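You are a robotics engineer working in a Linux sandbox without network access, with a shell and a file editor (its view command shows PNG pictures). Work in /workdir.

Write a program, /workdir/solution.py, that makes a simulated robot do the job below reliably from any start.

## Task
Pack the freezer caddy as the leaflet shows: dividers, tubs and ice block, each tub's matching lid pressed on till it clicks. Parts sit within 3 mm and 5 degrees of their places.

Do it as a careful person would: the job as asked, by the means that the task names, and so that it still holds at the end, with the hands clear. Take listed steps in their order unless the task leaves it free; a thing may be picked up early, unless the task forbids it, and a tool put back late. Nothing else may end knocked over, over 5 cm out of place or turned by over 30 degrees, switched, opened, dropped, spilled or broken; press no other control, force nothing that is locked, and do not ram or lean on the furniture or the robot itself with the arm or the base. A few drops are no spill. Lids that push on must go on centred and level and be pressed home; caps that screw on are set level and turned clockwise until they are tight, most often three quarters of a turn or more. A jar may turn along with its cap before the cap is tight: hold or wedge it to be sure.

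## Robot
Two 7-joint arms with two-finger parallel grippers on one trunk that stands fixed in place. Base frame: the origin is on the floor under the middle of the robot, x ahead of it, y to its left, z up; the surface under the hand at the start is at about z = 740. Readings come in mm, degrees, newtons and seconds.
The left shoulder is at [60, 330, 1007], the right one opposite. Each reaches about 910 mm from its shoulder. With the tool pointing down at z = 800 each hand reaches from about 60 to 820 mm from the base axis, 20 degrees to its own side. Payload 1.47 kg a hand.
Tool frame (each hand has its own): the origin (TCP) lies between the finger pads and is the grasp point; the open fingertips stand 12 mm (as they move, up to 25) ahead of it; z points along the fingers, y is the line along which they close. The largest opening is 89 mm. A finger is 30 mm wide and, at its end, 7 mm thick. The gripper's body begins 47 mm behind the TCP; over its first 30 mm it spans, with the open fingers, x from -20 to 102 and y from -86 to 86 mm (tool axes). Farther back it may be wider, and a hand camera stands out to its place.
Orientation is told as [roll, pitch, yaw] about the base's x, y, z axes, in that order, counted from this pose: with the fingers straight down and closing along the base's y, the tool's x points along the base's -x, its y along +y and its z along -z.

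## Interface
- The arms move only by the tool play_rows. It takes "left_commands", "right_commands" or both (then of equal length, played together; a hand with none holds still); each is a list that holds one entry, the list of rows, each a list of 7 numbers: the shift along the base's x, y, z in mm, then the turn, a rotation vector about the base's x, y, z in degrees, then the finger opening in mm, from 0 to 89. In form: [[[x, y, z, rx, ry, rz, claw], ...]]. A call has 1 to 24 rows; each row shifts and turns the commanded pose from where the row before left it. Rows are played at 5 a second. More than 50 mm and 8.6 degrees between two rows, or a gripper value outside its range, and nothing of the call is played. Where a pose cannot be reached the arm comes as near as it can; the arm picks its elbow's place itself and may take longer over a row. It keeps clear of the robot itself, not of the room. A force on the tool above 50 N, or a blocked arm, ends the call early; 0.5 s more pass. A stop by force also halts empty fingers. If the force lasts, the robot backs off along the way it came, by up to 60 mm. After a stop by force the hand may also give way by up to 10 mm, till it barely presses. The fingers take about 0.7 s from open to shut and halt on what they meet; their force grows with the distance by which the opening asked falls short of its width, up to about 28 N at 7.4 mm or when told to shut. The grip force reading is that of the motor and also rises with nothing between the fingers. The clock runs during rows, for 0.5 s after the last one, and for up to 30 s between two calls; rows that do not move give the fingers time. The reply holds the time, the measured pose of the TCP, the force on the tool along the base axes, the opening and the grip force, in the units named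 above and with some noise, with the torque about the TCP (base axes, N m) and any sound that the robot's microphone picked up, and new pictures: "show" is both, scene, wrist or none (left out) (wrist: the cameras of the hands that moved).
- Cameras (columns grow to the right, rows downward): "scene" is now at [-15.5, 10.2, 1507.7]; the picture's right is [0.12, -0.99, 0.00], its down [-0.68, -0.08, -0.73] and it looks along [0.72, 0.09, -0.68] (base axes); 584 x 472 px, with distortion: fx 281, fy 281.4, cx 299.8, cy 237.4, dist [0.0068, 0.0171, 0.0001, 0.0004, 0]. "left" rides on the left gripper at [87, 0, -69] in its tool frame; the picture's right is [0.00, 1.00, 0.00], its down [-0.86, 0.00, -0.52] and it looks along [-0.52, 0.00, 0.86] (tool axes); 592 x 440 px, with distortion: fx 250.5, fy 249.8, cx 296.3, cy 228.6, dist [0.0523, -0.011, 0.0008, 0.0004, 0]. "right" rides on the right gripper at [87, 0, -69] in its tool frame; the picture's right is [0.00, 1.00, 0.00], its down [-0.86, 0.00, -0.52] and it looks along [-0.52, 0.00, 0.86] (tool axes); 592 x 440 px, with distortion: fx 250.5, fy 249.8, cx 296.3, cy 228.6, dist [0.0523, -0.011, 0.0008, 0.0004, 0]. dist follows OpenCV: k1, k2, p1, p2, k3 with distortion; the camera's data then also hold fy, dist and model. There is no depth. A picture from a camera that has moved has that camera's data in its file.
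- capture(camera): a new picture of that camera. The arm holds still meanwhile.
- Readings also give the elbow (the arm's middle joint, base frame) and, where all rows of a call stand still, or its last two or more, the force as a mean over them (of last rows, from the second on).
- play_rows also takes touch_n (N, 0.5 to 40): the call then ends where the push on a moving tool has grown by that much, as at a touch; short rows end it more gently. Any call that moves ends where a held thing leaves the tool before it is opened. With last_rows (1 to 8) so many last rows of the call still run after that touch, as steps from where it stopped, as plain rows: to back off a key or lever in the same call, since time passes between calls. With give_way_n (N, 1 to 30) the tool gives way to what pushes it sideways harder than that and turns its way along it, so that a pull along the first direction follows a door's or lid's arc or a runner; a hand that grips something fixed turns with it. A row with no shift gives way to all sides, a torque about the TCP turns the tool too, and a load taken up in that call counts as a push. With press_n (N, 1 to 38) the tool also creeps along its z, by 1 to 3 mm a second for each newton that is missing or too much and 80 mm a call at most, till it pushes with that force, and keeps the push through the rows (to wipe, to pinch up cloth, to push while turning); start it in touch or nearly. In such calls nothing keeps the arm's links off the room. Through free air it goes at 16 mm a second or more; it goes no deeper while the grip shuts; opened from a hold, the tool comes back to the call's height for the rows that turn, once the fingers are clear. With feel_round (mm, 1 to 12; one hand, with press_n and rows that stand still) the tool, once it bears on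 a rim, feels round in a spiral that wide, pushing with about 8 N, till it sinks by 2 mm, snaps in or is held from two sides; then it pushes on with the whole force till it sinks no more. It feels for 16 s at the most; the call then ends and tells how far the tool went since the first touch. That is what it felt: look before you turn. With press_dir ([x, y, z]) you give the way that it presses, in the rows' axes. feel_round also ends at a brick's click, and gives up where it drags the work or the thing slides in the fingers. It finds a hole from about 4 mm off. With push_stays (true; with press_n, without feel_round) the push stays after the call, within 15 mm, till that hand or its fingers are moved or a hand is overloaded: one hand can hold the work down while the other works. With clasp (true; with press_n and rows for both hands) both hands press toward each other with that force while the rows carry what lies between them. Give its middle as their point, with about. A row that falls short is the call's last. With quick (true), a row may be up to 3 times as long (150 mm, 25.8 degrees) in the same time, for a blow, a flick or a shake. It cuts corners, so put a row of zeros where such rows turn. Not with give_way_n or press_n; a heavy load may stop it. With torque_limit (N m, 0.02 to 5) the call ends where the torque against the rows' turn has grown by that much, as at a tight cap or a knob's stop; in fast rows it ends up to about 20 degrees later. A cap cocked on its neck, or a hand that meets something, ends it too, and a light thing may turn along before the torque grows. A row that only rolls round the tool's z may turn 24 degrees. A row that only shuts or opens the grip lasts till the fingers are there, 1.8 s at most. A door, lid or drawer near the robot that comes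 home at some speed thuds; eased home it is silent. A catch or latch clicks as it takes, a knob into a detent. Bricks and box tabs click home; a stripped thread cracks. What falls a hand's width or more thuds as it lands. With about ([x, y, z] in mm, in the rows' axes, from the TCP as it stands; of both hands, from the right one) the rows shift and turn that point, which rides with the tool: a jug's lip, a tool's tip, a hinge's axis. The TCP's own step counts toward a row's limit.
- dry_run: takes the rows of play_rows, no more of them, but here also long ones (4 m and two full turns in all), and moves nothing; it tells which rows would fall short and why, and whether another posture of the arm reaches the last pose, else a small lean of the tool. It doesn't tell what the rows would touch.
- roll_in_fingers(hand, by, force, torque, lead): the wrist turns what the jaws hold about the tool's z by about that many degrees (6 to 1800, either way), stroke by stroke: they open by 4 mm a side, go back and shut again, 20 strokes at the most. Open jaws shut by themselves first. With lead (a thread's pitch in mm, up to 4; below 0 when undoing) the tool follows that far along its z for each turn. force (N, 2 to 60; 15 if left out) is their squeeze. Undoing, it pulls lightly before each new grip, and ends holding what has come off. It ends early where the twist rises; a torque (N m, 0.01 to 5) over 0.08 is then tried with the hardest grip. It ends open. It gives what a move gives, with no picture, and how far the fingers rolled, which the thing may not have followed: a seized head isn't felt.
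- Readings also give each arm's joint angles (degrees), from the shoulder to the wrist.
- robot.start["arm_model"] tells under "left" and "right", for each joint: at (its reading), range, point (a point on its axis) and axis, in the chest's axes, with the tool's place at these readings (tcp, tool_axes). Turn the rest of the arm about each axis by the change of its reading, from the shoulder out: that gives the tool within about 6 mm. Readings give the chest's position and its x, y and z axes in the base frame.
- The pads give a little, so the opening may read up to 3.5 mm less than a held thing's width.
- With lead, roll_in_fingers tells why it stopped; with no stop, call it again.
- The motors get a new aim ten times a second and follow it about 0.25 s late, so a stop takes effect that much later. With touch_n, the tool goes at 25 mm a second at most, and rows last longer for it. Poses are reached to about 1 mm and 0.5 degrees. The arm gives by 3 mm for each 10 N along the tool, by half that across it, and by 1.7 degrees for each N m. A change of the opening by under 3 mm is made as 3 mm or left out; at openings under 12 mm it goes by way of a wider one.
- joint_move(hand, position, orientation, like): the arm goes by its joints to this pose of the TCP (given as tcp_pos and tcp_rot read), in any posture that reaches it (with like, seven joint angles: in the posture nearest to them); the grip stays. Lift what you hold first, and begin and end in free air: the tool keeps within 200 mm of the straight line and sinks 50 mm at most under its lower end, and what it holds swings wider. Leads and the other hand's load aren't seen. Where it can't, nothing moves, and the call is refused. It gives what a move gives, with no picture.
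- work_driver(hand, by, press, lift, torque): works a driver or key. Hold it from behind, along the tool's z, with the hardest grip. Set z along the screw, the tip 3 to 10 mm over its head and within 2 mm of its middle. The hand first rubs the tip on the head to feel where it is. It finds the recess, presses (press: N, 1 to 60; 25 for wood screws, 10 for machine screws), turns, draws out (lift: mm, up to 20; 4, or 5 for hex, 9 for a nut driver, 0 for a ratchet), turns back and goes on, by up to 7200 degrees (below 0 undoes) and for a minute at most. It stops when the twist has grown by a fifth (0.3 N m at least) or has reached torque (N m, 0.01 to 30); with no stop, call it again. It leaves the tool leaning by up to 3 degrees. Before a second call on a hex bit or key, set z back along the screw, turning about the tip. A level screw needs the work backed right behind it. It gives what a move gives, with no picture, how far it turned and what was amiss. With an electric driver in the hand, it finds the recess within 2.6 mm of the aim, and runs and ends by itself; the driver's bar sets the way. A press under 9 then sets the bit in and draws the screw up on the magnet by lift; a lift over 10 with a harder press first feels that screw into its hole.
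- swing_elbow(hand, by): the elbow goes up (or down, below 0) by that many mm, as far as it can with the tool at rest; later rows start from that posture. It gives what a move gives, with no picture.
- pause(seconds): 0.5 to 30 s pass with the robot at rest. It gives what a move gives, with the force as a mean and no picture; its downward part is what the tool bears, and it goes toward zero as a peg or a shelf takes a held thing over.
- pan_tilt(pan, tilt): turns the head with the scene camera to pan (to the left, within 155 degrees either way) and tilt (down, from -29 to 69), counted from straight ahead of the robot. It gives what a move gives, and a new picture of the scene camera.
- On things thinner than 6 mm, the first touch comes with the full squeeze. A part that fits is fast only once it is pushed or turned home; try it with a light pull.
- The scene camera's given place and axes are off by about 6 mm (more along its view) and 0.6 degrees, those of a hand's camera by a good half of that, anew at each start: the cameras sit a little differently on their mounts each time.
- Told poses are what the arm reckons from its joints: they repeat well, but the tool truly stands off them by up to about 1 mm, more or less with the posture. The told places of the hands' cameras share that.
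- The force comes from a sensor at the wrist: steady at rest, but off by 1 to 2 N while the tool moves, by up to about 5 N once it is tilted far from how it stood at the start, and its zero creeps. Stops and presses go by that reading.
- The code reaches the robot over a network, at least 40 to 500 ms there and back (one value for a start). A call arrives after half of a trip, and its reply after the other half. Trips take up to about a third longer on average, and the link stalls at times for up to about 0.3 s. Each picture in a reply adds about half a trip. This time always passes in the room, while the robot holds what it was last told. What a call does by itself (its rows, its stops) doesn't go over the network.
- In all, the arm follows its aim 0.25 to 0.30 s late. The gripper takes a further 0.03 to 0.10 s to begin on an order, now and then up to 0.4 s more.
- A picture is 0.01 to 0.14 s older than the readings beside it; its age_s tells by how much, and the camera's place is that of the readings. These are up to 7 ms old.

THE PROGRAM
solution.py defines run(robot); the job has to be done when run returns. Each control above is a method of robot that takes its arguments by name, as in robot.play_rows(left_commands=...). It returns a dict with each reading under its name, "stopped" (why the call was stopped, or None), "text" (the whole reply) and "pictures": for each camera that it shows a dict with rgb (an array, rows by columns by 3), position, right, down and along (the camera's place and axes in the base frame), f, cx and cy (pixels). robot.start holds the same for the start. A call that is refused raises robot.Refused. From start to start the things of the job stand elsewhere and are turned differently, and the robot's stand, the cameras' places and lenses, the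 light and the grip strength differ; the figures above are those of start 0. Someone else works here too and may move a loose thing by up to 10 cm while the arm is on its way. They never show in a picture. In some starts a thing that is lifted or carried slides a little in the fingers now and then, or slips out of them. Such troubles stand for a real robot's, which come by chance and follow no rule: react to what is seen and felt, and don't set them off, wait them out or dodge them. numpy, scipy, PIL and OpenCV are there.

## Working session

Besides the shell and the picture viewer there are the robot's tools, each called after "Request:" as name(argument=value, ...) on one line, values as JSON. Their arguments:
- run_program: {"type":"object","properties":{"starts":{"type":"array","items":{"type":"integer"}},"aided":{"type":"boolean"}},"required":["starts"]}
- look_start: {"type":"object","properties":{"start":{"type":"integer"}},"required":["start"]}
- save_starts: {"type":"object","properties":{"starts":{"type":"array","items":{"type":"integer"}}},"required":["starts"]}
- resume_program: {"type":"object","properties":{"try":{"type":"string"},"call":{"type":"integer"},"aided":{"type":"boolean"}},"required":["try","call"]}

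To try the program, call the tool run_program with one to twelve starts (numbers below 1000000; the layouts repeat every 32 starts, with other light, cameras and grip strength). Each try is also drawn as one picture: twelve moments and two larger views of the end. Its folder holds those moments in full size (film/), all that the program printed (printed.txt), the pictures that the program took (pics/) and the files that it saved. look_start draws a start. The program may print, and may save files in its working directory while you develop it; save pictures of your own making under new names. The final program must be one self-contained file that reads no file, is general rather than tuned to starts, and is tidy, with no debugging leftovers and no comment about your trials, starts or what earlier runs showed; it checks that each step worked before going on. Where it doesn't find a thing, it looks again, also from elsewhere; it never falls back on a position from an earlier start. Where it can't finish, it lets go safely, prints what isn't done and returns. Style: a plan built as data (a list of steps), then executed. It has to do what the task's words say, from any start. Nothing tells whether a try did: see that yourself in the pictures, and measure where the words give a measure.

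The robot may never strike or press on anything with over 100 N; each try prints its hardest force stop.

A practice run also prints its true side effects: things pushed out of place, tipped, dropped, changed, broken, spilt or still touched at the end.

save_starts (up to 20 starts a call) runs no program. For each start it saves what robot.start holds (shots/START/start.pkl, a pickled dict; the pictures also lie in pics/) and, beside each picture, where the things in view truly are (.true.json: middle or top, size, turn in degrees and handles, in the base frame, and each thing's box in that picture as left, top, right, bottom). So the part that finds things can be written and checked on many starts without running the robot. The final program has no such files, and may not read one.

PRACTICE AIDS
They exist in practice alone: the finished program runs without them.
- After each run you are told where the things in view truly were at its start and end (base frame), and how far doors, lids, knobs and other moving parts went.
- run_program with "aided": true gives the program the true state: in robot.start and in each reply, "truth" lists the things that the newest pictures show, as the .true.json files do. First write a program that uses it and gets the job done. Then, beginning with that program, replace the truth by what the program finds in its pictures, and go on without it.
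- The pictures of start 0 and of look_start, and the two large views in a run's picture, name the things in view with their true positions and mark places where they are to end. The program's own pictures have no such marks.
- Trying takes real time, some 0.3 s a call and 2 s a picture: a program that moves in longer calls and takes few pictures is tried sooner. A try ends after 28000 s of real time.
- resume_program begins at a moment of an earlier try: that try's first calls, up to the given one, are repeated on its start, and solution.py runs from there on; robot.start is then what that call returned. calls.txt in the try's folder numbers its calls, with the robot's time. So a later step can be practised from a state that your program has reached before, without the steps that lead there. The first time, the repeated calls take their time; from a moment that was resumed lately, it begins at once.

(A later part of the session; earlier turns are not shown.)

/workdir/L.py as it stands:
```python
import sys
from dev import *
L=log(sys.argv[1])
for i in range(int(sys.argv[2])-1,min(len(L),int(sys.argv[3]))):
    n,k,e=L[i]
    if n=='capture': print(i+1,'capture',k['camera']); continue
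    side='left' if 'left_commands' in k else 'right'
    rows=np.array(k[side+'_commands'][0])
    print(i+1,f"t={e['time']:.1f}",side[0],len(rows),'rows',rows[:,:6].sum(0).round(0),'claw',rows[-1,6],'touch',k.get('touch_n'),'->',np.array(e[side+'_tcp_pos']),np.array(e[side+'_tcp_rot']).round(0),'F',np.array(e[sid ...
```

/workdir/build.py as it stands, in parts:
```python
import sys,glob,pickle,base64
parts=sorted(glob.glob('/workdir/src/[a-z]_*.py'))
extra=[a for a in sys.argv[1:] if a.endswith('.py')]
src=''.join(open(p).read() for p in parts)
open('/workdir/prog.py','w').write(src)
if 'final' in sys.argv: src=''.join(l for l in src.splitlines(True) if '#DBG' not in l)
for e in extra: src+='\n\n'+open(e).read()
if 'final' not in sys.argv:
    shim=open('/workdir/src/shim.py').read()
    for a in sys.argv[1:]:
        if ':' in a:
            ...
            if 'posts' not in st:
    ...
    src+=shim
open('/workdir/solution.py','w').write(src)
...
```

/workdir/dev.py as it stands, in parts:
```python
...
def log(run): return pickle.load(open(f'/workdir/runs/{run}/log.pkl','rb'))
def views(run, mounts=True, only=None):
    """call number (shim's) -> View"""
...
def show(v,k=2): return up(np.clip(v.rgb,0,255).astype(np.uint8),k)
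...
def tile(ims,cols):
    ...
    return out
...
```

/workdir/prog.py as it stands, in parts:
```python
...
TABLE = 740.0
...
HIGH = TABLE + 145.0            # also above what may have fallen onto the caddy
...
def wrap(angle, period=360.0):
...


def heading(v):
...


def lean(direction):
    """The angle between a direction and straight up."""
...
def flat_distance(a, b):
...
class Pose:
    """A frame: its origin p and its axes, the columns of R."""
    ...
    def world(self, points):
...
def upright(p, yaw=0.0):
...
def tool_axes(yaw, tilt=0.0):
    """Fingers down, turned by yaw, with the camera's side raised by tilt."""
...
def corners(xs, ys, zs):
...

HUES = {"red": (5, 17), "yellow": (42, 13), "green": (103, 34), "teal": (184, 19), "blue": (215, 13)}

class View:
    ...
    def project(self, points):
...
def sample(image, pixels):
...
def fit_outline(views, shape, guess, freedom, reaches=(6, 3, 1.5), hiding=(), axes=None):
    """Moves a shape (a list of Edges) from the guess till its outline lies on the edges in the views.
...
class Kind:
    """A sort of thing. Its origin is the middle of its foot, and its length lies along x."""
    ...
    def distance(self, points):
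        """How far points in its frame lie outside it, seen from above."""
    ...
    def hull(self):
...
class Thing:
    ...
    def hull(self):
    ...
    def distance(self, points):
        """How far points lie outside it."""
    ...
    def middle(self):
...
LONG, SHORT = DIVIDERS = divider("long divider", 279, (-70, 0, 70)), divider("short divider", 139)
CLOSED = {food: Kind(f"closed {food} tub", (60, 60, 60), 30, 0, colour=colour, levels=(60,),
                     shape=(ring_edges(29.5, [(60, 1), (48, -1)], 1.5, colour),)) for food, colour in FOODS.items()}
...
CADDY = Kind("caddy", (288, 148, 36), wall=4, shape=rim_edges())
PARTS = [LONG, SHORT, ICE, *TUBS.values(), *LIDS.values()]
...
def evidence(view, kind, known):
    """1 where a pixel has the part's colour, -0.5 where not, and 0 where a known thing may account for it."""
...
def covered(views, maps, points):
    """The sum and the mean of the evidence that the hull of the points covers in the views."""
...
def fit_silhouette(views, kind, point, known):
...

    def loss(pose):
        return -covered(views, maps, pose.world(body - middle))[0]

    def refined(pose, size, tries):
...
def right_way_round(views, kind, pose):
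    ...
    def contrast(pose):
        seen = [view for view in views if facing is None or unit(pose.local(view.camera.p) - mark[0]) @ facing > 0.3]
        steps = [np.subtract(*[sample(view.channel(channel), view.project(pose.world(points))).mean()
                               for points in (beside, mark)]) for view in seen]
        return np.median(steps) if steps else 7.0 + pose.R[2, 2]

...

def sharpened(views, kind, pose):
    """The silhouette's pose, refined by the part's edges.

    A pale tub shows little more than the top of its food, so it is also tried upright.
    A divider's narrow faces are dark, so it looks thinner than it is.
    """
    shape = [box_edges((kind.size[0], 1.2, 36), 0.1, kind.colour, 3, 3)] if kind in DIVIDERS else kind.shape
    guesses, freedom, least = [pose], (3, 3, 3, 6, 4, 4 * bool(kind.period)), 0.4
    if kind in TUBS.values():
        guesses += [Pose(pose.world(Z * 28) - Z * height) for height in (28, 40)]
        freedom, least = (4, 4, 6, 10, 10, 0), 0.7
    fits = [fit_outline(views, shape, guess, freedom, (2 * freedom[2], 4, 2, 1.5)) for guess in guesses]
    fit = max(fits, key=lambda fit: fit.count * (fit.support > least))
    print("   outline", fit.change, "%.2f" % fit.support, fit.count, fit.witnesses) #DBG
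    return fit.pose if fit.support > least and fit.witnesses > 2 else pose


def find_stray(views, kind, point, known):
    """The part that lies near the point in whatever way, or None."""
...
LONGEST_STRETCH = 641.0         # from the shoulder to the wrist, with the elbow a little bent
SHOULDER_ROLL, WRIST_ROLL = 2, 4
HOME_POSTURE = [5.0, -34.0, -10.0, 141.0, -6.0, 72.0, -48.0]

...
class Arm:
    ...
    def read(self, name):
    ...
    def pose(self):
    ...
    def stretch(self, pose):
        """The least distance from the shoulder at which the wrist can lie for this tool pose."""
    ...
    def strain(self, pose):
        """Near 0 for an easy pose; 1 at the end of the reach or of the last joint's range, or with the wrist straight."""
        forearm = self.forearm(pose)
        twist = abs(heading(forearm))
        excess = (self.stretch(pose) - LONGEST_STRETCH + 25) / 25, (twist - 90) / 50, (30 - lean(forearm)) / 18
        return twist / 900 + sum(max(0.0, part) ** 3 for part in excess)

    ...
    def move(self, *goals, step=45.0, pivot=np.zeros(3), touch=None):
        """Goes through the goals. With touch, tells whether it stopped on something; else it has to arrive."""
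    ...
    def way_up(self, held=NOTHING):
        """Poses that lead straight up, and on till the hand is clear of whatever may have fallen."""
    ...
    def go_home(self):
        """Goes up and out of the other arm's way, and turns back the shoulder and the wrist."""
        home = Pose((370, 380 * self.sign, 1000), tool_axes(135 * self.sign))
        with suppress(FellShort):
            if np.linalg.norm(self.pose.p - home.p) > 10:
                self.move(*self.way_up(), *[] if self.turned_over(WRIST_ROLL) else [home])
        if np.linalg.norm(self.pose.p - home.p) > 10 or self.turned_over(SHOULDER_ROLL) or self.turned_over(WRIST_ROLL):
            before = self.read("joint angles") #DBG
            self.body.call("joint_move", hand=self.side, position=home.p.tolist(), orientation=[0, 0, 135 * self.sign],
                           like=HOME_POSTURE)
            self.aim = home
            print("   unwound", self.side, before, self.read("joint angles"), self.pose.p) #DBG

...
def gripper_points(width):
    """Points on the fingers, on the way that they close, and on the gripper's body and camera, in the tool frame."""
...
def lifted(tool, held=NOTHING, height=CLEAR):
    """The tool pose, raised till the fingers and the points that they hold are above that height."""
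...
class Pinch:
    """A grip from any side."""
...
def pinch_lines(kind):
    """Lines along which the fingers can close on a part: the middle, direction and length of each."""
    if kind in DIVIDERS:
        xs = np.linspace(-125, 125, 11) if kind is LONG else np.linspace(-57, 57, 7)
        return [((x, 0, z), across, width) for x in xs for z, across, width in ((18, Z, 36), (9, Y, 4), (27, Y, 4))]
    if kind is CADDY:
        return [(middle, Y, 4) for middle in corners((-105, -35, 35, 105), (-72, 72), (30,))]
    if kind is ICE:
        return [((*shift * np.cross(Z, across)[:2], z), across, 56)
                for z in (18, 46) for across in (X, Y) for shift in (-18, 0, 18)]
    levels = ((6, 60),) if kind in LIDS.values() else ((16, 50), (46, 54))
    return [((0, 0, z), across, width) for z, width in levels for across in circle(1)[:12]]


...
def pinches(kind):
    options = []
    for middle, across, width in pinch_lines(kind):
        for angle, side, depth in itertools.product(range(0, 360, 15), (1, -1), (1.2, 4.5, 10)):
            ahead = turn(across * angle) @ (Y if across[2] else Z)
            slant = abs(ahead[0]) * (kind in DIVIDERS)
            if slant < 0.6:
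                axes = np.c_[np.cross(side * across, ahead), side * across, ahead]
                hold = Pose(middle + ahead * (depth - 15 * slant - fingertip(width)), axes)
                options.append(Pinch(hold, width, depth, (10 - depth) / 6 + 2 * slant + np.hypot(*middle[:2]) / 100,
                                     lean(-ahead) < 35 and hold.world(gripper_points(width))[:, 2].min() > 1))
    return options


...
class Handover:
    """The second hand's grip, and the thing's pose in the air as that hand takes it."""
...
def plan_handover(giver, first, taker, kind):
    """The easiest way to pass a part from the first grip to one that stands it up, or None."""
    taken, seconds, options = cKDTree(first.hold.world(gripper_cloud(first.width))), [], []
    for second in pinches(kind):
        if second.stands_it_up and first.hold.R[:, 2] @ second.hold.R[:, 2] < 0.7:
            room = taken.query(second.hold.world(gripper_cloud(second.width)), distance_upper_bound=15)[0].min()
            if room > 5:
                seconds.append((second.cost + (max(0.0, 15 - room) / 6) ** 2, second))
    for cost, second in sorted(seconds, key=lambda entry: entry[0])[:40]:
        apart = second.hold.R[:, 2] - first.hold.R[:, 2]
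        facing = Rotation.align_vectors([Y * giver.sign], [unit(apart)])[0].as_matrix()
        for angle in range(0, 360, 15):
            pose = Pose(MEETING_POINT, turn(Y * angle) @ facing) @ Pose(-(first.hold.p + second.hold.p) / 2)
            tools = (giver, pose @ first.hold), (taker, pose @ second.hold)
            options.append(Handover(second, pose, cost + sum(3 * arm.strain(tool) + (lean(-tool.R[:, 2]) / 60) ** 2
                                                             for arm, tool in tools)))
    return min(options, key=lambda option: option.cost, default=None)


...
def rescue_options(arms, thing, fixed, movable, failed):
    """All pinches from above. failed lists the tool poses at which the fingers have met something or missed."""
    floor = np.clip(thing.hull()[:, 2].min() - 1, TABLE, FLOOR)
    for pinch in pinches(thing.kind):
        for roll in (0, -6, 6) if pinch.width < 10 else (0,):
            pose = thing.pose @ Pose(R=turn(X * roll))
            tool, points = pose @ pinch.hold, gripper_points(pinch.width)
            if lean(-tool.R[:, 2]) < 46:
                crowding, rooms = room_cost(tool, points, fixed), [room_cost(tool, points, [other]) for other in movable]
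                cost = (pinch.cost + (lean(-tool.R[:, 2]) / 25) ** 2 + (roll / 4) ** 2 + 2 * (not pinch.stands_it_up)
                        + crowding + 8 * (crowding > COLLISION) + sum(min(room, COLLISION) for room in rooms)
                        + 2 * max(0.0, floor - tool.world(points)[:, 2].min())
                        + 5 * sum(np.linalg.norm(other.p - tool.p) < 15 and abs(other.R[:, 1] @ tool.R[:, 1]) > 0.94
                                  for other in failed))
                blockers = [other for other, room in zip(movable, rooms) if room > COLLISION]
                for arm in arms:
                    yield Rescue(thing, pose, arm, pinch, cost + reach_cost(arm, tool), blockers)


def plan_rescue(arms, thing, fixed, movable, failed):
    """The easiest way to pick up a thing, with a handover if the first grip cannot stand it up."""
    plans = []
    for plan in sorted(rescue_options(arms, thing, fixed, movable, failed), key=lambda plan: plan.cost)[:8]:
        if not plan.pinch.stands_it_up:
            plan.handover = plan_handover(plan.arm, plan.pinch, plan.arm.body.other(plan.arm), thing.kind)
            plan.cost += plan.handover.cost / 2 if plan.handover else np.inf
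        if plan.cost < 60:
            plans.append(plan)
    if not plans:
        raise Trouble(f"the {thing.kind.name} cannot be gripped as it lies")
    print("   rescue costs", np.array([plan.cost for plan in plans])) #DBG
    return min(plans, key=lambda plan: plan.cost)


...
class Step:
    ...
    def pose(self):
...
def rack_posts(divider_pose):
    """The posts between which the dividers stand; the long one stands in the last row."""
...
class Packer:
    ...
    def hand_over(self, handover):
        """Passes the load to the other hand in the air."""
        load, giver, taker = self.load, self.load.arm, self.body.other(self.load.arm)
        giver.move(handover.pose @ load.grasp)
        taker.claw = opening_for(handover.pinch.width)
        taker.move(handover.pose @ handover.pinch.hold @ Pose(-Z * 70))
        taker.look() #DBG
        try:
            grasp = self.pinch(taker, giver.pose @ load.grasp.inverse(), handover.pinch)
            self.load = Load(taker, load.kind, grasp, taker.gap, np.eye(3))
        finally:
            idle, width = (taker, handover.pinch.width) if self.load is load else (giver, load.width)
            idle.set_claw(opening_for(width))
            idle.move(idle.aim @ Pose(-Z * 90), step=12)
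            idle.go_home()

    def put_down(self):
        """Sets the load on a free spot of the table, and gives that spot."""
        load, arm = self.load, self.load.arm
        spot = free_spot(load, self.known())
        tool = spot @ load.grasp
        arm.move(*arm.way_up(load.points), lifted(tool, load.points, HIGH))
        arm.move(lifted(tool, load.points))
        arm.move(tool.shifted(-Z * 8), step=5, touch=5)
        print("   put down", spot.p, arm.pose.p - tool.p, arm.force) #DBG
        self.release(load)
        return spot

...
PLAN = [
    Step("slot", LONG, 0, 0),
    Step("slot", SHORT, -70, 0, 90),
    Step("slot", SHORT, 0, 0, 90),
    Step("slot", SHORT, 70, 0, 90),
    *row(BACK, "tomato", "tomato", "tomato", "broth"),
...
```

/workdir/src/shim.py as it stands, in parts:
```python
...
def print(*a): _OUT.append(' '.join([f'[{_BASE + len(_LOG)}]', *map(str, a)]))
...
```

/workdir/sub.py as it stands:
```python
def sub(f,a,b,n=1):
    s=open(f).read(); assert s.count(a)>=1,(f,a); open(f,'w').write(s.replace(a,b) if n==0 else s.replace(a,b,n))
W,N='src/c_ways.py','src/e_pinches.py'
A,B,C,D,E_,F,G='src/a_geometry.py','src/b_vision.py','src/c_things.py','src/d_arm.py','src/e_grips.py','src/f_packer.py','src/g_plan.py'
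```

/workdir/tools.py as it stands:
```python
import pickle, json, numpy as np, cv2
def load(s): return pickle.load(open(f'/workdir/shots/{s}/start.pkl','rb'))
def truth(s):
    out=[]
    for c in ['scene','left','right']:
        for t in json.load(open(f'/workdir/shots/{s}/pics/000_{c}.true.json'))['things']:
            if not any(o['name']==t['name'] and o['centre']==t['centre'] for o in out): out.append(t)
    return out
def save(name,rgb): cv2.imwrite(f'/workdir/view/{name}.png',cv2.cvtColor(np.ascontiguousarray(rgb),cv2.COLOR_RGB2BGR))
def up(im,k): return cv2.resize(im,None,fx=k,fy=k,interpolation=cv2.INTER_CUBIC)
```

View /workdir/view/a.png

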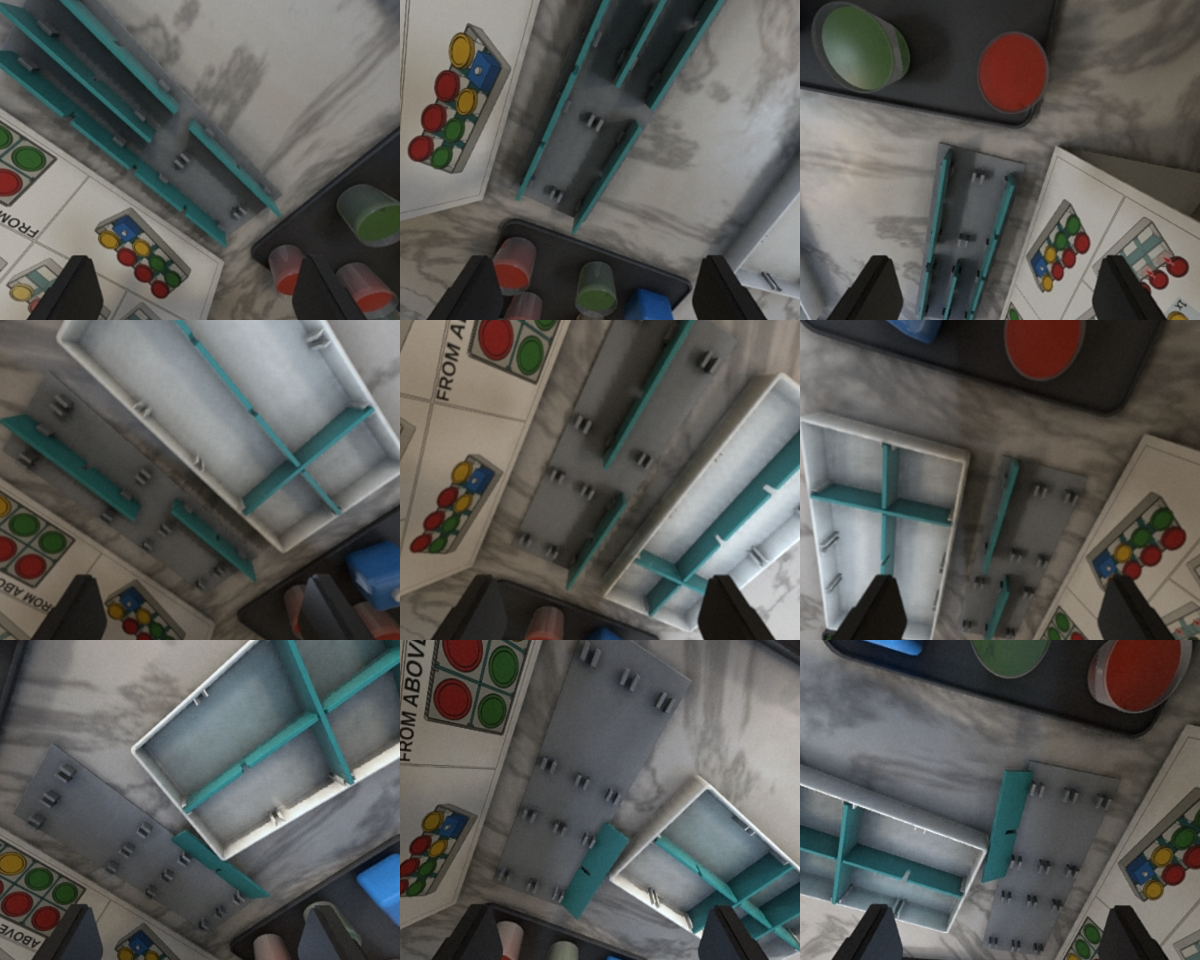

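```bash
cd /workdir && cat > ex.py <<'E'
# examine cases of runs: cases(runs) -> dicts with views, kind, point, known, truth
from dev import *
import re,prog
KINDS={k.name:k for k in PARTS+[CADDY,*CLOSED.values()]}
def un(t): return t and Thing(KINDS.get(t[0]) or Kind(t[0],t[1],t[2],wall=t[3],colour='any' if t[0]=='leaflet' else 'white'),Pose(t[4],t[5]))
def cases(run,word=''):
    S=pickle.load(open(f'runs/{run}/states.pkl','rb')); lines=open(f'runs/{run}/out.txt').read().split('\n'); L=None
    for i,l in enumerate(lines):
        m=re.match(r'\[(\d+)\]\s+EXAMINED (\w+ \w+) (.*)',l)
        if not m or word not in m[2]: continue
        c=int(m[1]); kind=KINDS[m[2]]
        s=[x for x in lines[:i] if x.startswith(f'[{c}]') and 'sighting' in x]
        if not s: continue
        point=np.array(re.search(r'\[([-\d. ]+)\] \S+$',s[0])[1].split(),float)
        ks=[k for k in S if k>=c] or [max(S)]; st=S[min(ks)]
        caddy=un(st['caddy']); loose=[un(t) for t in st['loose']]
        got=re.match(r'\[([-\d. ]+)\] (\d+)',m[3]); got=got and (np.array(got[1].split(),float),int(got[2]))
        if got:
            loose=[t for t in loose if not (t.kind is kind and np.linalg.norm(t.middle-got[0])<3)]
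        done=[PLAN[j] for j in S[max(k for k in S if k<=c)]['done']]
        known=loose+[Thing(d.kind,caddy.pose@d.pose) for d in done]+[un(t) for t in st['trays']]+[caddy,un(st['leaflet'])]
        V=list(views(run,only=range(c-12,c+1)).values())[-4:]
        tr=[t for v in V for t in (v.truth or []) if t['name'][-3:] in kind.name and (kind not in DIVIDERS or t['name']==kind.name) and flat_distance(t['centre'],point)<30+kind.size[0]/2
            and all(flat_distance(t['centre'],k.middle)>8 for k in known if k.kind is kind)]
        yield dict(name=f'{run}:{c}',views=V,kind=kind,point=point,known=known,truth=tr[-1] if tr else None,got=got,posts=[un(t) for t in st.get('posts',[])])
E
python3 - <<'E'
from ex import *
g=[g for g in cases('024_start105') if g['name'].endswith(':184')][0]
print(g['truth'],g['point'])
ims=[]
for v in g['views']:
    c=np.int32(v.project(np.array([675,182,762.]))); 
    sl=np.s_[max(0,c[1]-90):c[1]+90,max(0,c[0]-100):c[0]+100]
    ims+=[up(np.clip(v.rgb[sl]*1.6,0,255).astype(np.uint8),2)]
for v in g['views']:
    c=np.int32(v.project(np.array([675,182,762.]))); 
    sl=np.s_[max(0,c[1]-90):c[1]+90,max(0,c[0]-100):c[0]+100]
    ims+=[up(np.uint8((evidence(v,SHORT,g['known'])[sl]+0.5)*170),2)]
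    px=v.project(np.array([[675,200,z] for z in (748,756,764,772,780)]))
    print(np.int32(sample(v.maps['hsv'],px)*(1,100,1)).tolist())
save('a',tile(ims,4))
E
```

```text
{'name': 'short divider', 'centre': [675.0, 182.0, 762.0], 'size': [139.0, 4.0, 36.0], 'yaw': -90.0, 'tilt': 0, 'foot_top_z': [744.0, 780.0]} [674. 152. 774.]
[[173, 37, 47], [173, 45, 51], [173, 46, 56], [173, 50, 62], [171, 49, 70]]
[[152, 29, 37], [156, 31, 42], [162, 38, 48], [165, 41, 70], [160, 28, 85]]
[[160, 52, 27], [164, 51, 29], [162, 53, 32], [167, 46, 47], [164, 24, 71]]
[[166, 21, 66], [169, 27, 70], [169, 33, 73], [171, 40, 78], [171, 44, 79]]
```

View /workdir/view/a.png

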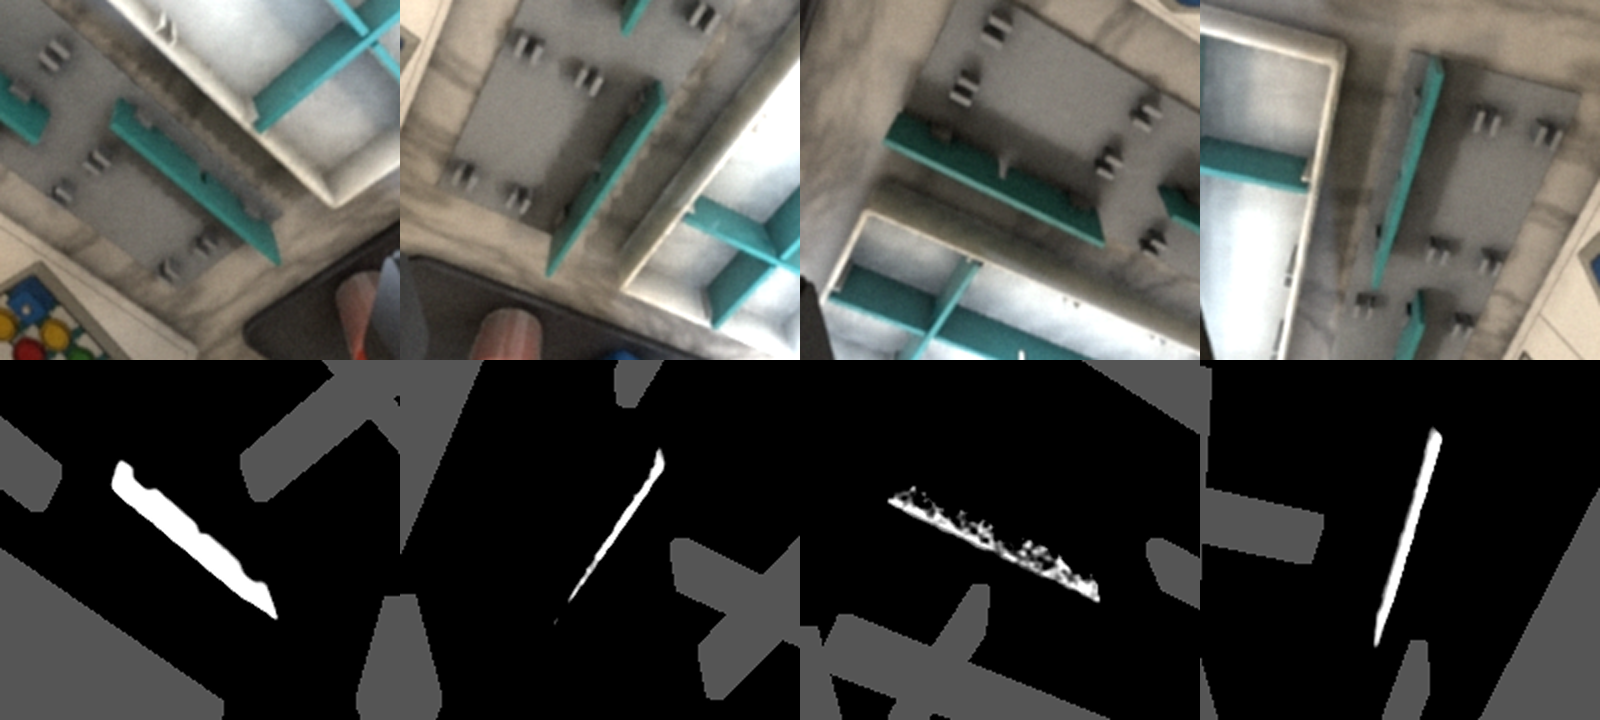

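```bash
cd /workdir && python3 - <<'E'
from sub import *
sub(B,'"teal": (184, 19)','"teal": (176, 27)')
sub(W,"        return np.median(steps) if steps else 7.0 + pose.R[2, 2]","        return (np.median(steps) if steps else 7.0) + pose.R[2, 2] * (4 if kind in DIVIDERS else 1)")
E
python3 build.py >/dev/null; cat > m23.py <<'E'
# find_stray on the recorded examine cases: m23.py WORD RUN...
from ex import *
import sys,time
out=[]; prog.print=lambda *a: out.append(a)
for run in sys.argv[2:]:
    seen=set()
    for g in cases(run,sys.argv[1]):
        t=g['truth']; key=t and (tuple(t['centre']),t['tilt'])
        if key and key in seen: continue
        seen.add(key); out.clear(); t0=time.time()
        th=find_stray(g['views'],g['kind'],g['point'],g['known'])
        sil=[a[0].split()[1:] for a in out if 'silh' in a[0]]; mk=[np.round(a[1][0],0) for a in out if 'marks' in a[0]]; ol=[a[2] for a in out if 'outline' in a[0]]
        print(g['name'][1:].replace('_start','_'),g['kind'].name[:5],'T',t and (*np.int32(t['centre']).tolist(),t['tilt']),'was',g['got'] and g['got'][1],'->',th and '%.0f %.0f %.0f l%.0f %s'%(*th.middle,lean(th.pose.R[:,2]),'S'*int(th.standing)),*sum(sil,[]),*ol,*mk,flush=True)
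E
(python3 m23.py divider 021_start0 021_start1 021_start3 022_start32 022_start43 024_start100 024_start101 024_start102 > /tmp/a.txt 2>&1 &  python3 m23.py divider 024_start103 024_start104 024_start105 024_start106 024_start107 024_start109 024_start110 024_start111 > /tmp/b.txt 2>&1; wait); cat /tmp/a.txt /tmp/b.txt
```

```text
21_0:98 long  T (721, 61, 762, 8) was 16 -> 719 59 762 l0 S 0.80 0.86 0.61 8.0
21_0:119 long  T (427, -118, 791, 8) was 88 -> None
21_0:153 long  T (431, -118, 791, 8) was 107 -> 429 -115 793 l125  0.56 0.93 0.29 -0.0
21_0:163 short T (419, -227, 777, 8) was 9 -> 422 -227 780 l9  0.64 0.59 0.71 4.0
21_0:173 short T (453, -210, 780, 8) was 9 -> 455 -209 783 l9  0.72 0.61 0.72 22.0
21_0:315 long  T (438, -120, 791, 8) was 101 -> 439 -112 790 l115  0.54 0.93 0.27 -2.0
21_0:325 short T (417, -228, 777, 8) was 9 -> 419 -227 780 l9  0.63 0.56 0.73 -5.0
21_0:335 short T (452, -213, 780, 8) was 9 -> 454 -212 783 l9  0.67 0.55 0.72 -21.0
21_1:97 long  T (692, -65, 744, 98) was 97 -> 691 -66 745 l97  0.94 0.94 0.78 -15.0
21_3:97 long  T (723, 47, 758, 47) was 72 -> 719 47 750 l72  0.91 0.92 0.72 3.0
22_32:94 long  T None was 5 -> 783 58 772 l5  0.83 0.93 0.86 -11.0
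22_32:115 long  T None was 0 -> 420 -118 758 l0 S 0.68 0.88 0.71 -9.0
22_43:121 short T None was 99 -> 695 117 745 l99  0.80 0.79 0.87 -4.0
22_43:153 short T None was 100 -> 696 117 746 l100  0.79 0.78 0.86 -3.0
22_43:185 short T None was 99 -> 696 117 745 l99  0.79 0.78 0.88 -3.0
22_43:217 short T None was 100 -> 696 117 745 l100  0.79 0.78 0.87 -4.0
22_43:250 short T None was 99 -> 696 117 745 l99  0.80 0.78 0.87 -4.0
22_43:283 short T None was 99 -> 697 117 745 l99  0.78 0.78 0.88 -2.0
22_43:316 short T None was 100 -> 698 117 745 l100  0.78 0.78 0.86 2.0
24_100:176 short T (746, 64, 762, 0) was 0 -> 745 64 762 l0 S 0.68 0.76 0.71 -21.0
24_101:96 long  T (792, -1, 762, 0) was 0 -> 791 -0 762 l0 S 0.83 0.90 0.88 6.0
24_101:192 short T (623, -48, 780, 91) was 92 -> 624 -50 781 l92  0.92 0.79 0.99 -18.0
24_101:223 short T (360, 1, 758, 0) was 0 -> 359 1 758 l0 S 0.64 0.73 0.77 20.0
24_102:120 short T (638, 107, 760, 8) was 0 -> 637 105 762 l0 S 0.69 0.81 0.61 11.0
24_102:213 short T (633, 105, 744, 84) was 82 -> 634 104 745 l82  0.86 0.80 0.93 -21.0
24_102:232 short T (634, 104, 744, 84) was 82 -> 635 104 745 l82  0.89 0.79 0.99 19.0
24_102:263 short T (360, 180, 758, 0) was 0 -> 361 179 758 l0 S 0.64 0.73 0.75 18.0
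24_103:98 long  T (740, 2, 762, 0) was 177 -> 738 2 762 l0 S 0.73 0.90 0.69 -2.0
24_103:133 long  T (362, 299, 758, 180) was 178 -> 360 299 756 l178  0.79 0.41 0.82 9.0
24_103:164 long  T None was 177 -> 583 33 765 l177  0.70 0.97 0.61 -8.0
24_103:174 short T (570, -43, 762, 0) was 0 -> 570 -43 762 l0 S 0.80 0.82 0.83 20.0
24_103:185 short T None was 0 -> 328 357 758 l0 S 0.78 0.87 0.67 23.0
24_103:196 short T None was 0 -> 395 238 758 l0 S 0.69 0.79 0.76 -27.0
24_104:99 long  T (788, -11, 762, 0) was 0 -> 788 -12 762 l0 S 0.84 0.89 0.90 -4.0
24_104:190 short T (724, 78, 762, 0) was 0 -> 723 78 762 l0 S 0.79 0.83 0.67 25.0
24_105:122 short T (676, 23, 762, 0) was 0 -> 677 24 762 l0 S 0.59 0.78 0.63 -11.0
24_105:184 short T (675, 182, 762, 0) was None -> 676 182 762 l0 S 0.48 0.63 0.79 14.0
24_106:118 long  T (671, 142, 761, 22) was 9 -> 672 140 753 l9  0.88 0.82 0.53 6.0
24_106:153 long  T (667, 142, 762, 0) was 125 -> 666 142 755 l124  0.51 0.89 0.29 5.0
24_107:99 long  T (793, 43, 762, 0) was 0 -> 794 42 762 l0 S 0.82 0.90 0.90 4.0
24_109:150 short T (724, 72, 762, 0) was 0 -> 724 71 762 l0 S 0.78 0.83 0.73 13.0
24_110:124 short T (675, 23, 762, 0) was 0 -> 674 24 762 l0 S 0.72 0.82 0.69 13.0
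24_110:213 short T (651, 171, 756, 55) was 57 -> 651 172 756 l57  0.90 0.82 0.93 20.0
24_111:148 short T (722, -77, 762, 0) was 0 -> 722 -76 762 l0 S 0.64 0.76 0.75 -11.0
```

```bash
cd /workdir && python3 - <<'E'
from dev import *
for r in ['013_start3','013_start1','018_start9','022_start32','022_start33','022_start43']:
    L=log(r)
    for i,(n,k,e) in enumerate(L):
        if 'left the tool' in (e.get('stopped') or ''):
            side='left' if 'left_commands' in k else 'right'
            j=i-1
            while not (L[j][2].get(side+'_grasp_force',0)<5): j-=1
            g=L[j+1][2]; rows=np.array(k[side+'_commands'][0])
            print(r,i+1,'calls since grip',i-j-1,'dt %.1f'%(e['time']-g['time']),'moved',np.round(np.array(e[side+'_tcp_pos'])-g[side+'_tcp_pos']),len(rows),e['stopped'][:18],'gap',g[side+'_finger_gap'])
E
python3 L.py 024_start103 134 137 2>&1 | cut -c1-260; python3 - <<'E'
from dev import *
L=log('024_start103')
for i in range(133,146):
    n,k,e=L[i]; print(i+1,n,[a for a in k if 'comm' in a],np.int32(e['left_tcp_pos']),np.int32(e['right_tcp_pos']),np.int32(e['right_joint angles']),(e['stopped'] or '')[:60],[l[:60] for l in e['text'].split('\n') if l.startswith('heard')])
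E
```

```text
013_start3 251 calls since grip 3 dt 4.6 moved [-18. 135.  77.] 10 stopped in row 5 ( gap 59.1
013_start1 534 calls since grip 3 dt 5.6 moved [ -71. -316.   74.] 11 stopped in row 10  gap 15.1
018_start9 122 calls since grip 3 dt 4.5 moved [-61.   0.  89.] 15 stopped in row 5 ( gap 4.0
022_start32 66 calls since grip 2 dt 3.6 moved [-0. -0. 74.] 5 stopped in row 5 ( gap 4.0
022_start32 279 calls since grip 2 dt 3.3 moved [ 0. -1. 75.] 5 stopped in row 5 ( gap 53.2
022_start33 476 calls since grip 0 dt 0.0 moved [0. 0. 0.] 6 stopped in row 5 ( gap 4.4
022_start43 93 calls since grip 2 dt 2.7 moved [-0. -0. 74.] 5 stopped in row 5 ( gap 4.0
134 t=305.1 l 24 rows [  37.   19.   55.    0.    0. -159.] claw 89.0 touch None -> [370.  379.7 999.3] [  0.  -0. 135.] F [0.2 0.2 0. ] gap 88.8 0.1  
135 t=306.0 l 1 rows [ 0.  0.  0.  0.  0. -0.] claw 89.0 touch None -> [370.  379.7 999.3] [  0.  -0. 135.] F [ 0.3  0.1 -0.1] gap 88.8 0.2  
136 t=310.6 r 21 rows [-13. 678. -89.  -0.  -2.  75.] claw 24.0 touch None -> [356.3 292.7 910.6] [  3.   0. -60.] F [-2.4 -4.2  0. ] gap 24.1 0.0  
137 t=311.7 r 18 rows [  0.   2. -81.  -0.   0.  -0.] claw 24.0 touch 5 -> [356.  293.8 908.5] [  3.   0. -60.] F [-3.5 -4.1  1.2] gap 24.1 0.1  
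134 play_rows ['left_commands'] [370 379 999] [ 370 -379  999] [ 13 -33 -18 140 -10  72 -43]  []
135 play_rows ['left_commands'] [370 379 999] [ 370 -379  999] [ 13 -33 -18 140 -10  72 -43]  []
136 play_rows ['right_commands'] [370 381 999] [356 292 910] [ 56  49  17  56 -14  74 -48]  []
137 play_rows ['right_commands'] [371 380 998] [356 293 908] [ 56  48  17  56 -14  73 -48]  []
138 play_rows ['right_commands'] [370 379 998] [ 370 -382  999] [ 12 -32 -18 139  -9  73 -44]  []
139 play_rows ['left_commands'] [555 479 987] [ 370 -381  999] [ 12 -32 -18 139  -9  73 -44]  []Traceback (most recent call last):
  File "<stdin>", line 4, in <module>
KeyError: 'left_tcp_pos'
```

View /workdir/runs/024_start103/film.png

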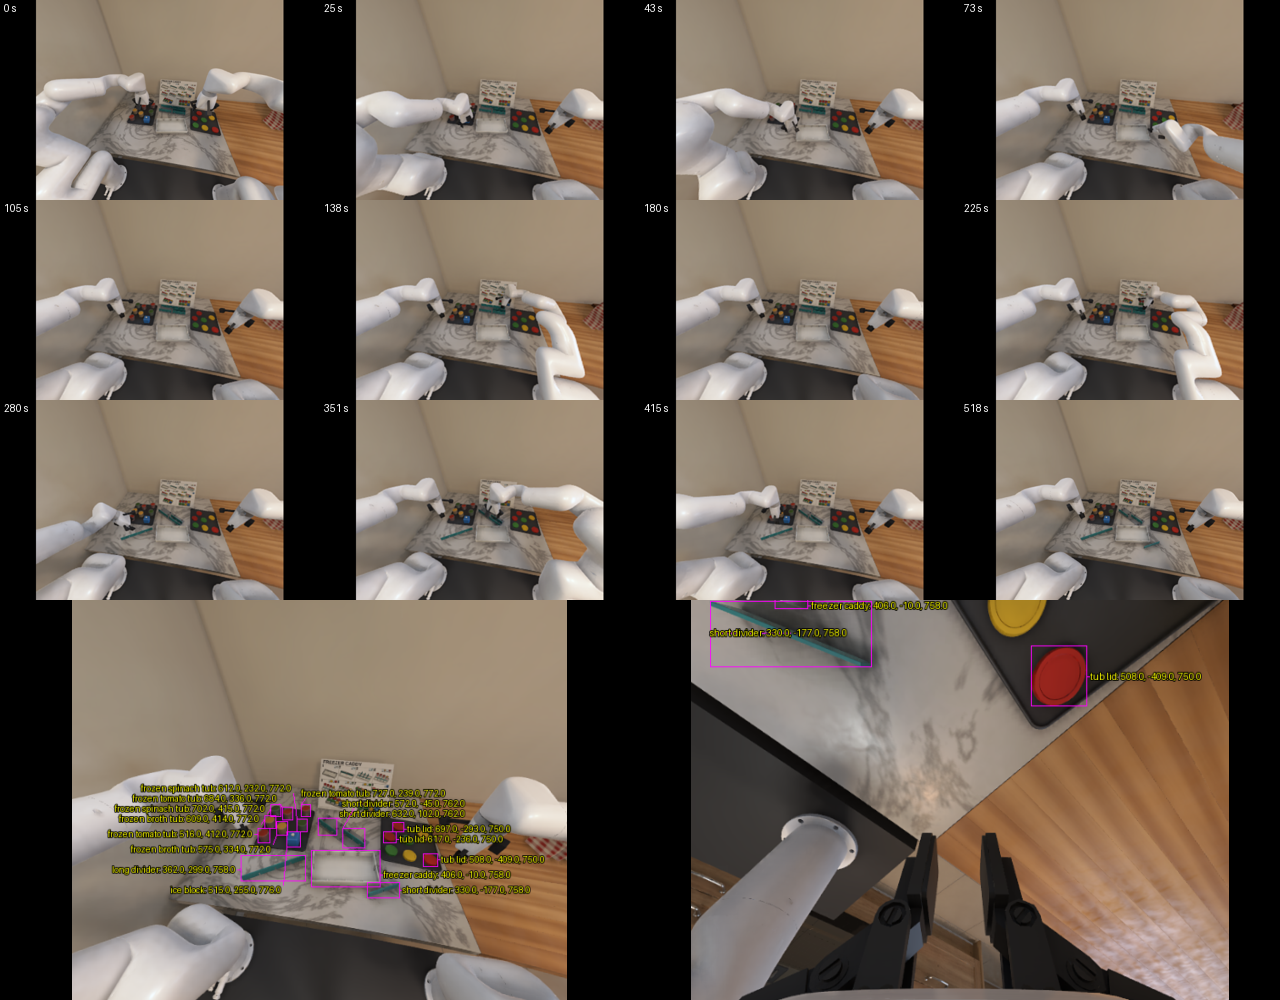

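```bash
cd /workdir && python3 - <<'E'
from dev import *
L=log('024_start103')
for i in range(97,124):
    n,k,e=L[i]
    if 'left_tcp_pos' not in e: print(i+1,n,[(t['name'][:5],t['centre'],t['yaw'],t['tilt']) for t in e.get('truth',[]) if 'der' in t['name']]); continue
    s='left' if 'left_commands' in k or k.get('hand')=='left' else 'right'
    print(i+1,'%.0f'%e['time'],n[:4],s[0],np.int32(e[s+'_tcp_pos']),np.int32(e[s+'_tcp_rot']),e[s+'_ft_force'],e[s+'_torque'],e[s+'_finger_gap'],(e['stopped'] or '')[:40],[l[:60] for l in e['text'].split('\n') if l.startswith('heard')] or '')
V=views('024_start103',only=range(105,112)); print(V.keys()); save('a',tile([show(v,1) for v in V.values()],2))
E
```

```text
98 capture [('long ', [740.0, 2.0, 762.0], -94.0, 0), ('short', [673.0, 87.0, 762.0], -94.0, 0), ('short', [663.0, -69.0, 762.0], -94.0, 0), ('short', [699.0, -71.0, 762.0], -94.0, 0)]
99 212 play l [ 371  380 1000] [  0   0 135] [0.1, 0.2, 0.2] [-0.03, 0.01, -0.02] 88.5  
100 214 swin l [ 371  379 1000] [  0   0 135] [0.3, 0.0, 0.2] [-0.02, 0.05, -0.02] 88.5  
101 218 play r [ 731 -139  912] [ -3  14 -94] [0.2, -0.1, -0.4] [0.03, 0.01, 0.01] 24.1  
102 221 play r [ 731 -139  839] [ -3  14 -95] [-0.1, -0.1, -0.1] [0.02, -0.03, 0.0] 24.1  
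103 225 play r [ 730 -127  789] [ -3  14 -95] [-0.2, 0.1, -0.1] [-0.01, -0.03, 0.0] 24.1  
104 227 play r [ 730 -127  789] [ -3  14 -95] [-0.5, -0.1, -0.3] [0.04, -0.03, -0.03] 3.9  
105 229 play r [ 730 -127  819] [ -3  13 -95] [-0.2, -0.1, -0.9] [0.0, -0.02, 0.0] 3.9  
106 230 play r [ 730 -126  931] [ -3  13 -95] [-0.2, 0.2, -0.5] [-0.07, -0.03, 0.0] 3.9  
107 236 play r [ 449  -23 1052] [-15 -61 113] [-0.9, -0.6, -0.4] [0.04, -0.06, -0.13] 3.9  
108 237 play r [ 433  -17 1060] [-18 -66 107] [-0.4, -0.5, -0.2] [0.0, -0.03, -0.07] 3.9  
109 242 play l [446  84 965] [  18  -66 -107] [-0.7, 0.6, -0.2] [-0.08, -0.06, 0.08] 24.4  
110 capture [('long ', [450.0, -12.0, 929.0], 129.0, 81), ('short', [629.0, 104.0, 762.0], -125.0, 0), ('short', [541.0, -23.0, 762.0], -125.0, 0), ('short', [570.0, -43.0, 762.0], -125.0, 0)]
111 247 play l [449  17 936] [  18  -66 -107] [-0.5, 0.7, -0.2] [-0.08, -0.06, 0.07] 24.4  
112 249 play l [449  18 937] [  19  -66 -107] [-1.5, 0.5, -0.2] [-0.11, -0.13, 0.06] 3.9  
113 250 play r [ 433  -17 1060] [-19 -66 107] [-0.6, -0.2, -0.1] [0.02, -0.05, -0.1] 24.1  
114 253 play r [ 428 -100 1094] [-19 -66 107] [-0.5, 0.1, 0.1] [-0.02, -0.03, -0.08] 24.1  
115 259 play r [ 370 -379  999] [   0    0 -134] [0.0, 0.0, -0.2] [0.0, 0.0, 0.01] 24.1  
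116 260 swin r [ 370 -379  999] [   0    0 -134] [-0.1, 0.0, -0.1] [-0.01, -0.01, 0.01] 24.1  
117 266 play l [372 253 951] [  2  11 148] [0.0, -0.1, -0.4] [0.0, -0.02, -0.01] 3.9  
118 268 play l [354 310 932] [  0  29 120] [0.2, 0.3, -0.6] [-0.06, 0.01, -0.03] 3.9  
119 269 swin l [354 310 932] [  0  30 120] [0.1, 0.0, -0.8] [-0.04, -0.01, -0.01] 3.9  
120 271 play l [354 310 864] [  0  30 120] [0.1, 0.1, -0.5] [-0.04, 0.0, -0.02] 3.9  
121 275 play l [355 310 786] [  0  31 119] [0.2, 0.2, -0.4] [-0.03, 0.01, -0.02] 3.9 stopped in row 19 (left hand): the force 
122 276 play l [355 310 786] [  0  31 119] [0.3, 0.3, -0.3] [-0.08, 0.02, -0.05] 24.1  
123 278 play l [355 310 816] [  0  31 119] [0.2, 0.4, -0.3] [-0.08, 0.0, -0.04] 24.1  
124 280 play l [355 310 914] [  0  31 120] [0.2, 0.2, -0.2] [-0.06, 0.0, -0.04] 88.8  
dict_keys([110])
```

View /workdir/view/a.png

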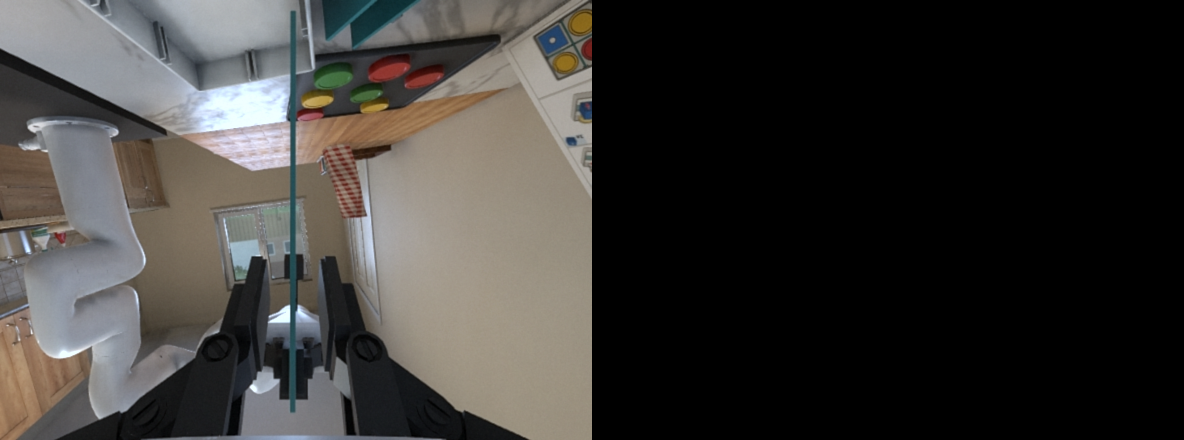

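```bash
cd /workdir && python3 - <<'E'
from sub import *
# hand-over stays high
sub(N,'''            options.append(Handover(second, pose, cost + sum(3 * arm.strain(tool) + (lean(-tool.R[:, 2]) / 60) ** 2
                                                             for arm, tool in tools)))
''','''            strain = sum(3 * arm.strain(tool) + (lean(-tool.R[:, 2]) / 60) ** 2 for arm, tool in tools)
            dangle = max(0.0, HIGH + 20 - pose.world(kind.hull())[:, 2].min()) / 15
            options.append(Handover(second, pose, cost + strain + dangle ** 2))
''')
sub(F,"        giver.move(handover.pose @ load.grasp)\n","        giver.move(handover.pose @ load.grasp, pivot=load.points.mean(0))\n")
sub(F,"        arm.move(*arm.way_up(load.points), lifted(tool, load.points, HIGH))\n","        arm.move(*arm.way_up(load.points), lifted(tool, load.points, HIGH), pivot=load.points.mean(0))\n")
# the idle arm
sub(D,'''        """Near 0 for an easy pose; 1 at the end of the reach or of the last joint's range, or with the wrist straight."""
        forearm = self.forearm(pose)
        twist = abs(heading(forearm))
        excess = (self.stretch(pose) - LONGEST_STRETCH + 25) / 25, (twist - 90) / 50, (30 - lean(forearm)) / 18
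''','''        """Near 0 for an easy pose, and 1 at a limit.

        The limits are the reach, the last joint's range, a straight wrist and the other hand in its home pose.
        """
        forearm = self.forearm(pose)
        twist, apart = abs(heading(forearm)), flat_distance(pose.world(-Z * 120), HOME * (1, -self.sign, 1))
        excess = ((self.stretch(pose) - LONGEST_STRETCH + 25) / 25, (twist - 90) / 50, (30 - lean(forearm)) / 18,
                  (300 - apart) / 70)
''')
sub(D,"HOME_POSTURE =","HOME = np.array([370.0, 380.0, 1000.0])         # of the left hand\nHOME_POSTURE =")
sub(D,"home = Pose((370, 380 * self.sign, 1000), tool_axes(135 * self.sign))","home = Pose(HOME * (1, self.sign, 1), tool_axes(135 * self.sign))")
# pinches up to the very ends, steeper slopes
sub(N,"xs = np.linspace(-125, 125, 11) if kind is LONG else np.linspace(-57, 57, 7)","xs = np.linspace(-145, 145, 13) if kind is LONG else np.linspace(-78, 78, 9)")
sub(N,'''                options.append(Pinch(hold, width, depth, (10 - depth) / 6 + 2 * slant + np.hypot(*middle[:2]) / 100,
                                     lean(-ahead) < 35 and hold.world(gripper_points(width))[:, 2].min() > 1))
''','''                overhang = max(0.0, abs(middle[0]) + 12 - kind.size[0] / 2) * (kind in DIVIDERS)
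                cost = (10 - depth) / 6 + 2 * slant + np.hypot(*middle[:2]) / 100 + overhang * (1 + 20 * slant) / 6
                options.append(Pinch(hold, width, depth, cost,
                                     lean(-ahead) < 35 and hold.world(gripper_points(width))[:, 2].min() > 1))
''')
sub(N,"            if lean(-tool.R[:, 2]) < 46:","            if lean(-tool.R[:, 2]) < 62:")
sub(N,"        if plan.cost < 60:","        if plan.cost < 35:")
# plausibility in the silhouette fit
sub(W,'''    def loss(pose):
        return -covered(views, maps, pose.world(body - middle))[0]
''','''    core = corners(np.linspace(-0.48, 0.48, 29), (0,), np.linspace(-0.45, 0.45, 9)) * kind.size * (kind in DIVIDERS)
    near = [thing for thing in known if thing.distance(point) < kind.size[0] / 2 + 30 and thing.kind.colour != "any"]

    def loss(pose):
        points = pose.world(core)
        depth = np.max([TABLE + 2 - points[:, 2]] + [1.5 - thing.distance(points) for thing in near], 0)
        return -covered(views, maps, pose.world(body - middle))[0] + 3000 * np.clip(depth, 0, 3).mean()
''')
sub(W,"def sharpened(views, kind, pose):","def sharpened(views, kind, pose, known):")
sub(W,"    fits = [fit_outline(views, shape, guess, freedom, (2 * freedom[2], 4, 2, 1.5)) for guess in guesses]","    alike = [thing.hull() for thing in known if thing.kind.colour == kind.colour == \"teal\"]\n    fits = [fit_outline(views, shape, guess, freedom, (2 * freedom[2], 4, 2, 1.5), alike) for guess in guesses]")
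sub(W,"sharpened(views, kind, pose)\n","sharpened(views, kind, pose, known)\n")
sub('ex.py',"        yield dict(","""        t0=[t for t in S[min(k for k in S if k>0)]['loose'] if t[0]=='long divider']
        if t0:
            p0=Pose(t0[0][4],t0[0][5]); known+=rack_posts(p0)+[Thing(Kind('base',(300,98,4)),upright(p0.p,wrap(p0.yaw+90,180)-90)@Pose((0,-36,-4)))]
        yield dict(""")
E
python3 build.py > /dev/null; cat > m24.py <<'E'
# chosen cases, drawn: m24.py RUN:CALL...
from ex import *
import sys,time
out=[]; prog.print=lambda *a: out.append(a); ims=[]
for a in sys.argv[1:]:
    run,c=a.split(':'); g=[g for g in cases(run) if g['name']==a][0]; out.clear(); t=g['truth']; t0=time.time()
    th=find_stray(g['views'],g['kind'],g['point'],g['known'])
    print(a,t and (t['centre'],t['tilt']),th and (th.middle,'%.0f'%lean(th.pose.R[:,2]),th.standing),[o for o in out if 'sight' not in o[0]],'%.0fs'%(time.time()-t0))
    for v in g['views']:
        c=np.int32(v.project(th.middle if th else g['point'])); im=up(np.clip(v.rgb*1.5,0,255).astype(np.uint8),2)
        if th: cv2.polylines(im,[cv2.convexHull(np.int32((v.project(th.hull())+0.5)*2))],True,(255,0,255),1)
        ims.append(im[max(0,2*c[1]-160):2*c[1]+160,max(0,2*c[0]-160):2*c[0]+160])
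save('a',tile(ims,4))
E
python3 m24.py 021_start3:97 024_start106:118 024_start106:153
```

```text
021_start3:97 ([723.0, 47.0, 758.0], 47) (array([721.66,  44.96, 757.22]), '49', False) [('   silhouette 0.93 0.94', array([722.54,  44.26, 758.71]), '39'), ('   outline', array([-0.72,  1.49, -0.3 , 10.03,  0.32, -0.69]), '0.96', 314, 4), ('   marks', array([ 6.37, -6.37]))] 6s
024_start106:118 ([671.0, 142.0, 761.0], 22) (array([672.62, 141.27, 762.59]), '21', False) [('   silhouette 0.85 0.79', array([671.81, 139.9 , 761.26]), '14'), ('   outline', array([-1.31,  3.08,  1.22,  6.44, -0.29,  0.05]), '0.94', 230, 3), ('   marks', array([ 4.57, -4.57]))] 6s
024_start106:153 ([667.0, 142.0, 762.0], 0) (array([667.33, 142.32, 756.89]), '123', False) [('   silhouette 0.49 0.89', array([667.13, 141.8 , 759.58]), '59'), ('   outline', array([-0.62, -2.64, -1.56, -1.38,  0.5 , -2.62]), '0.42', 237, 4), ('   marks', array([-5.5,  5.5]))] 5s
```

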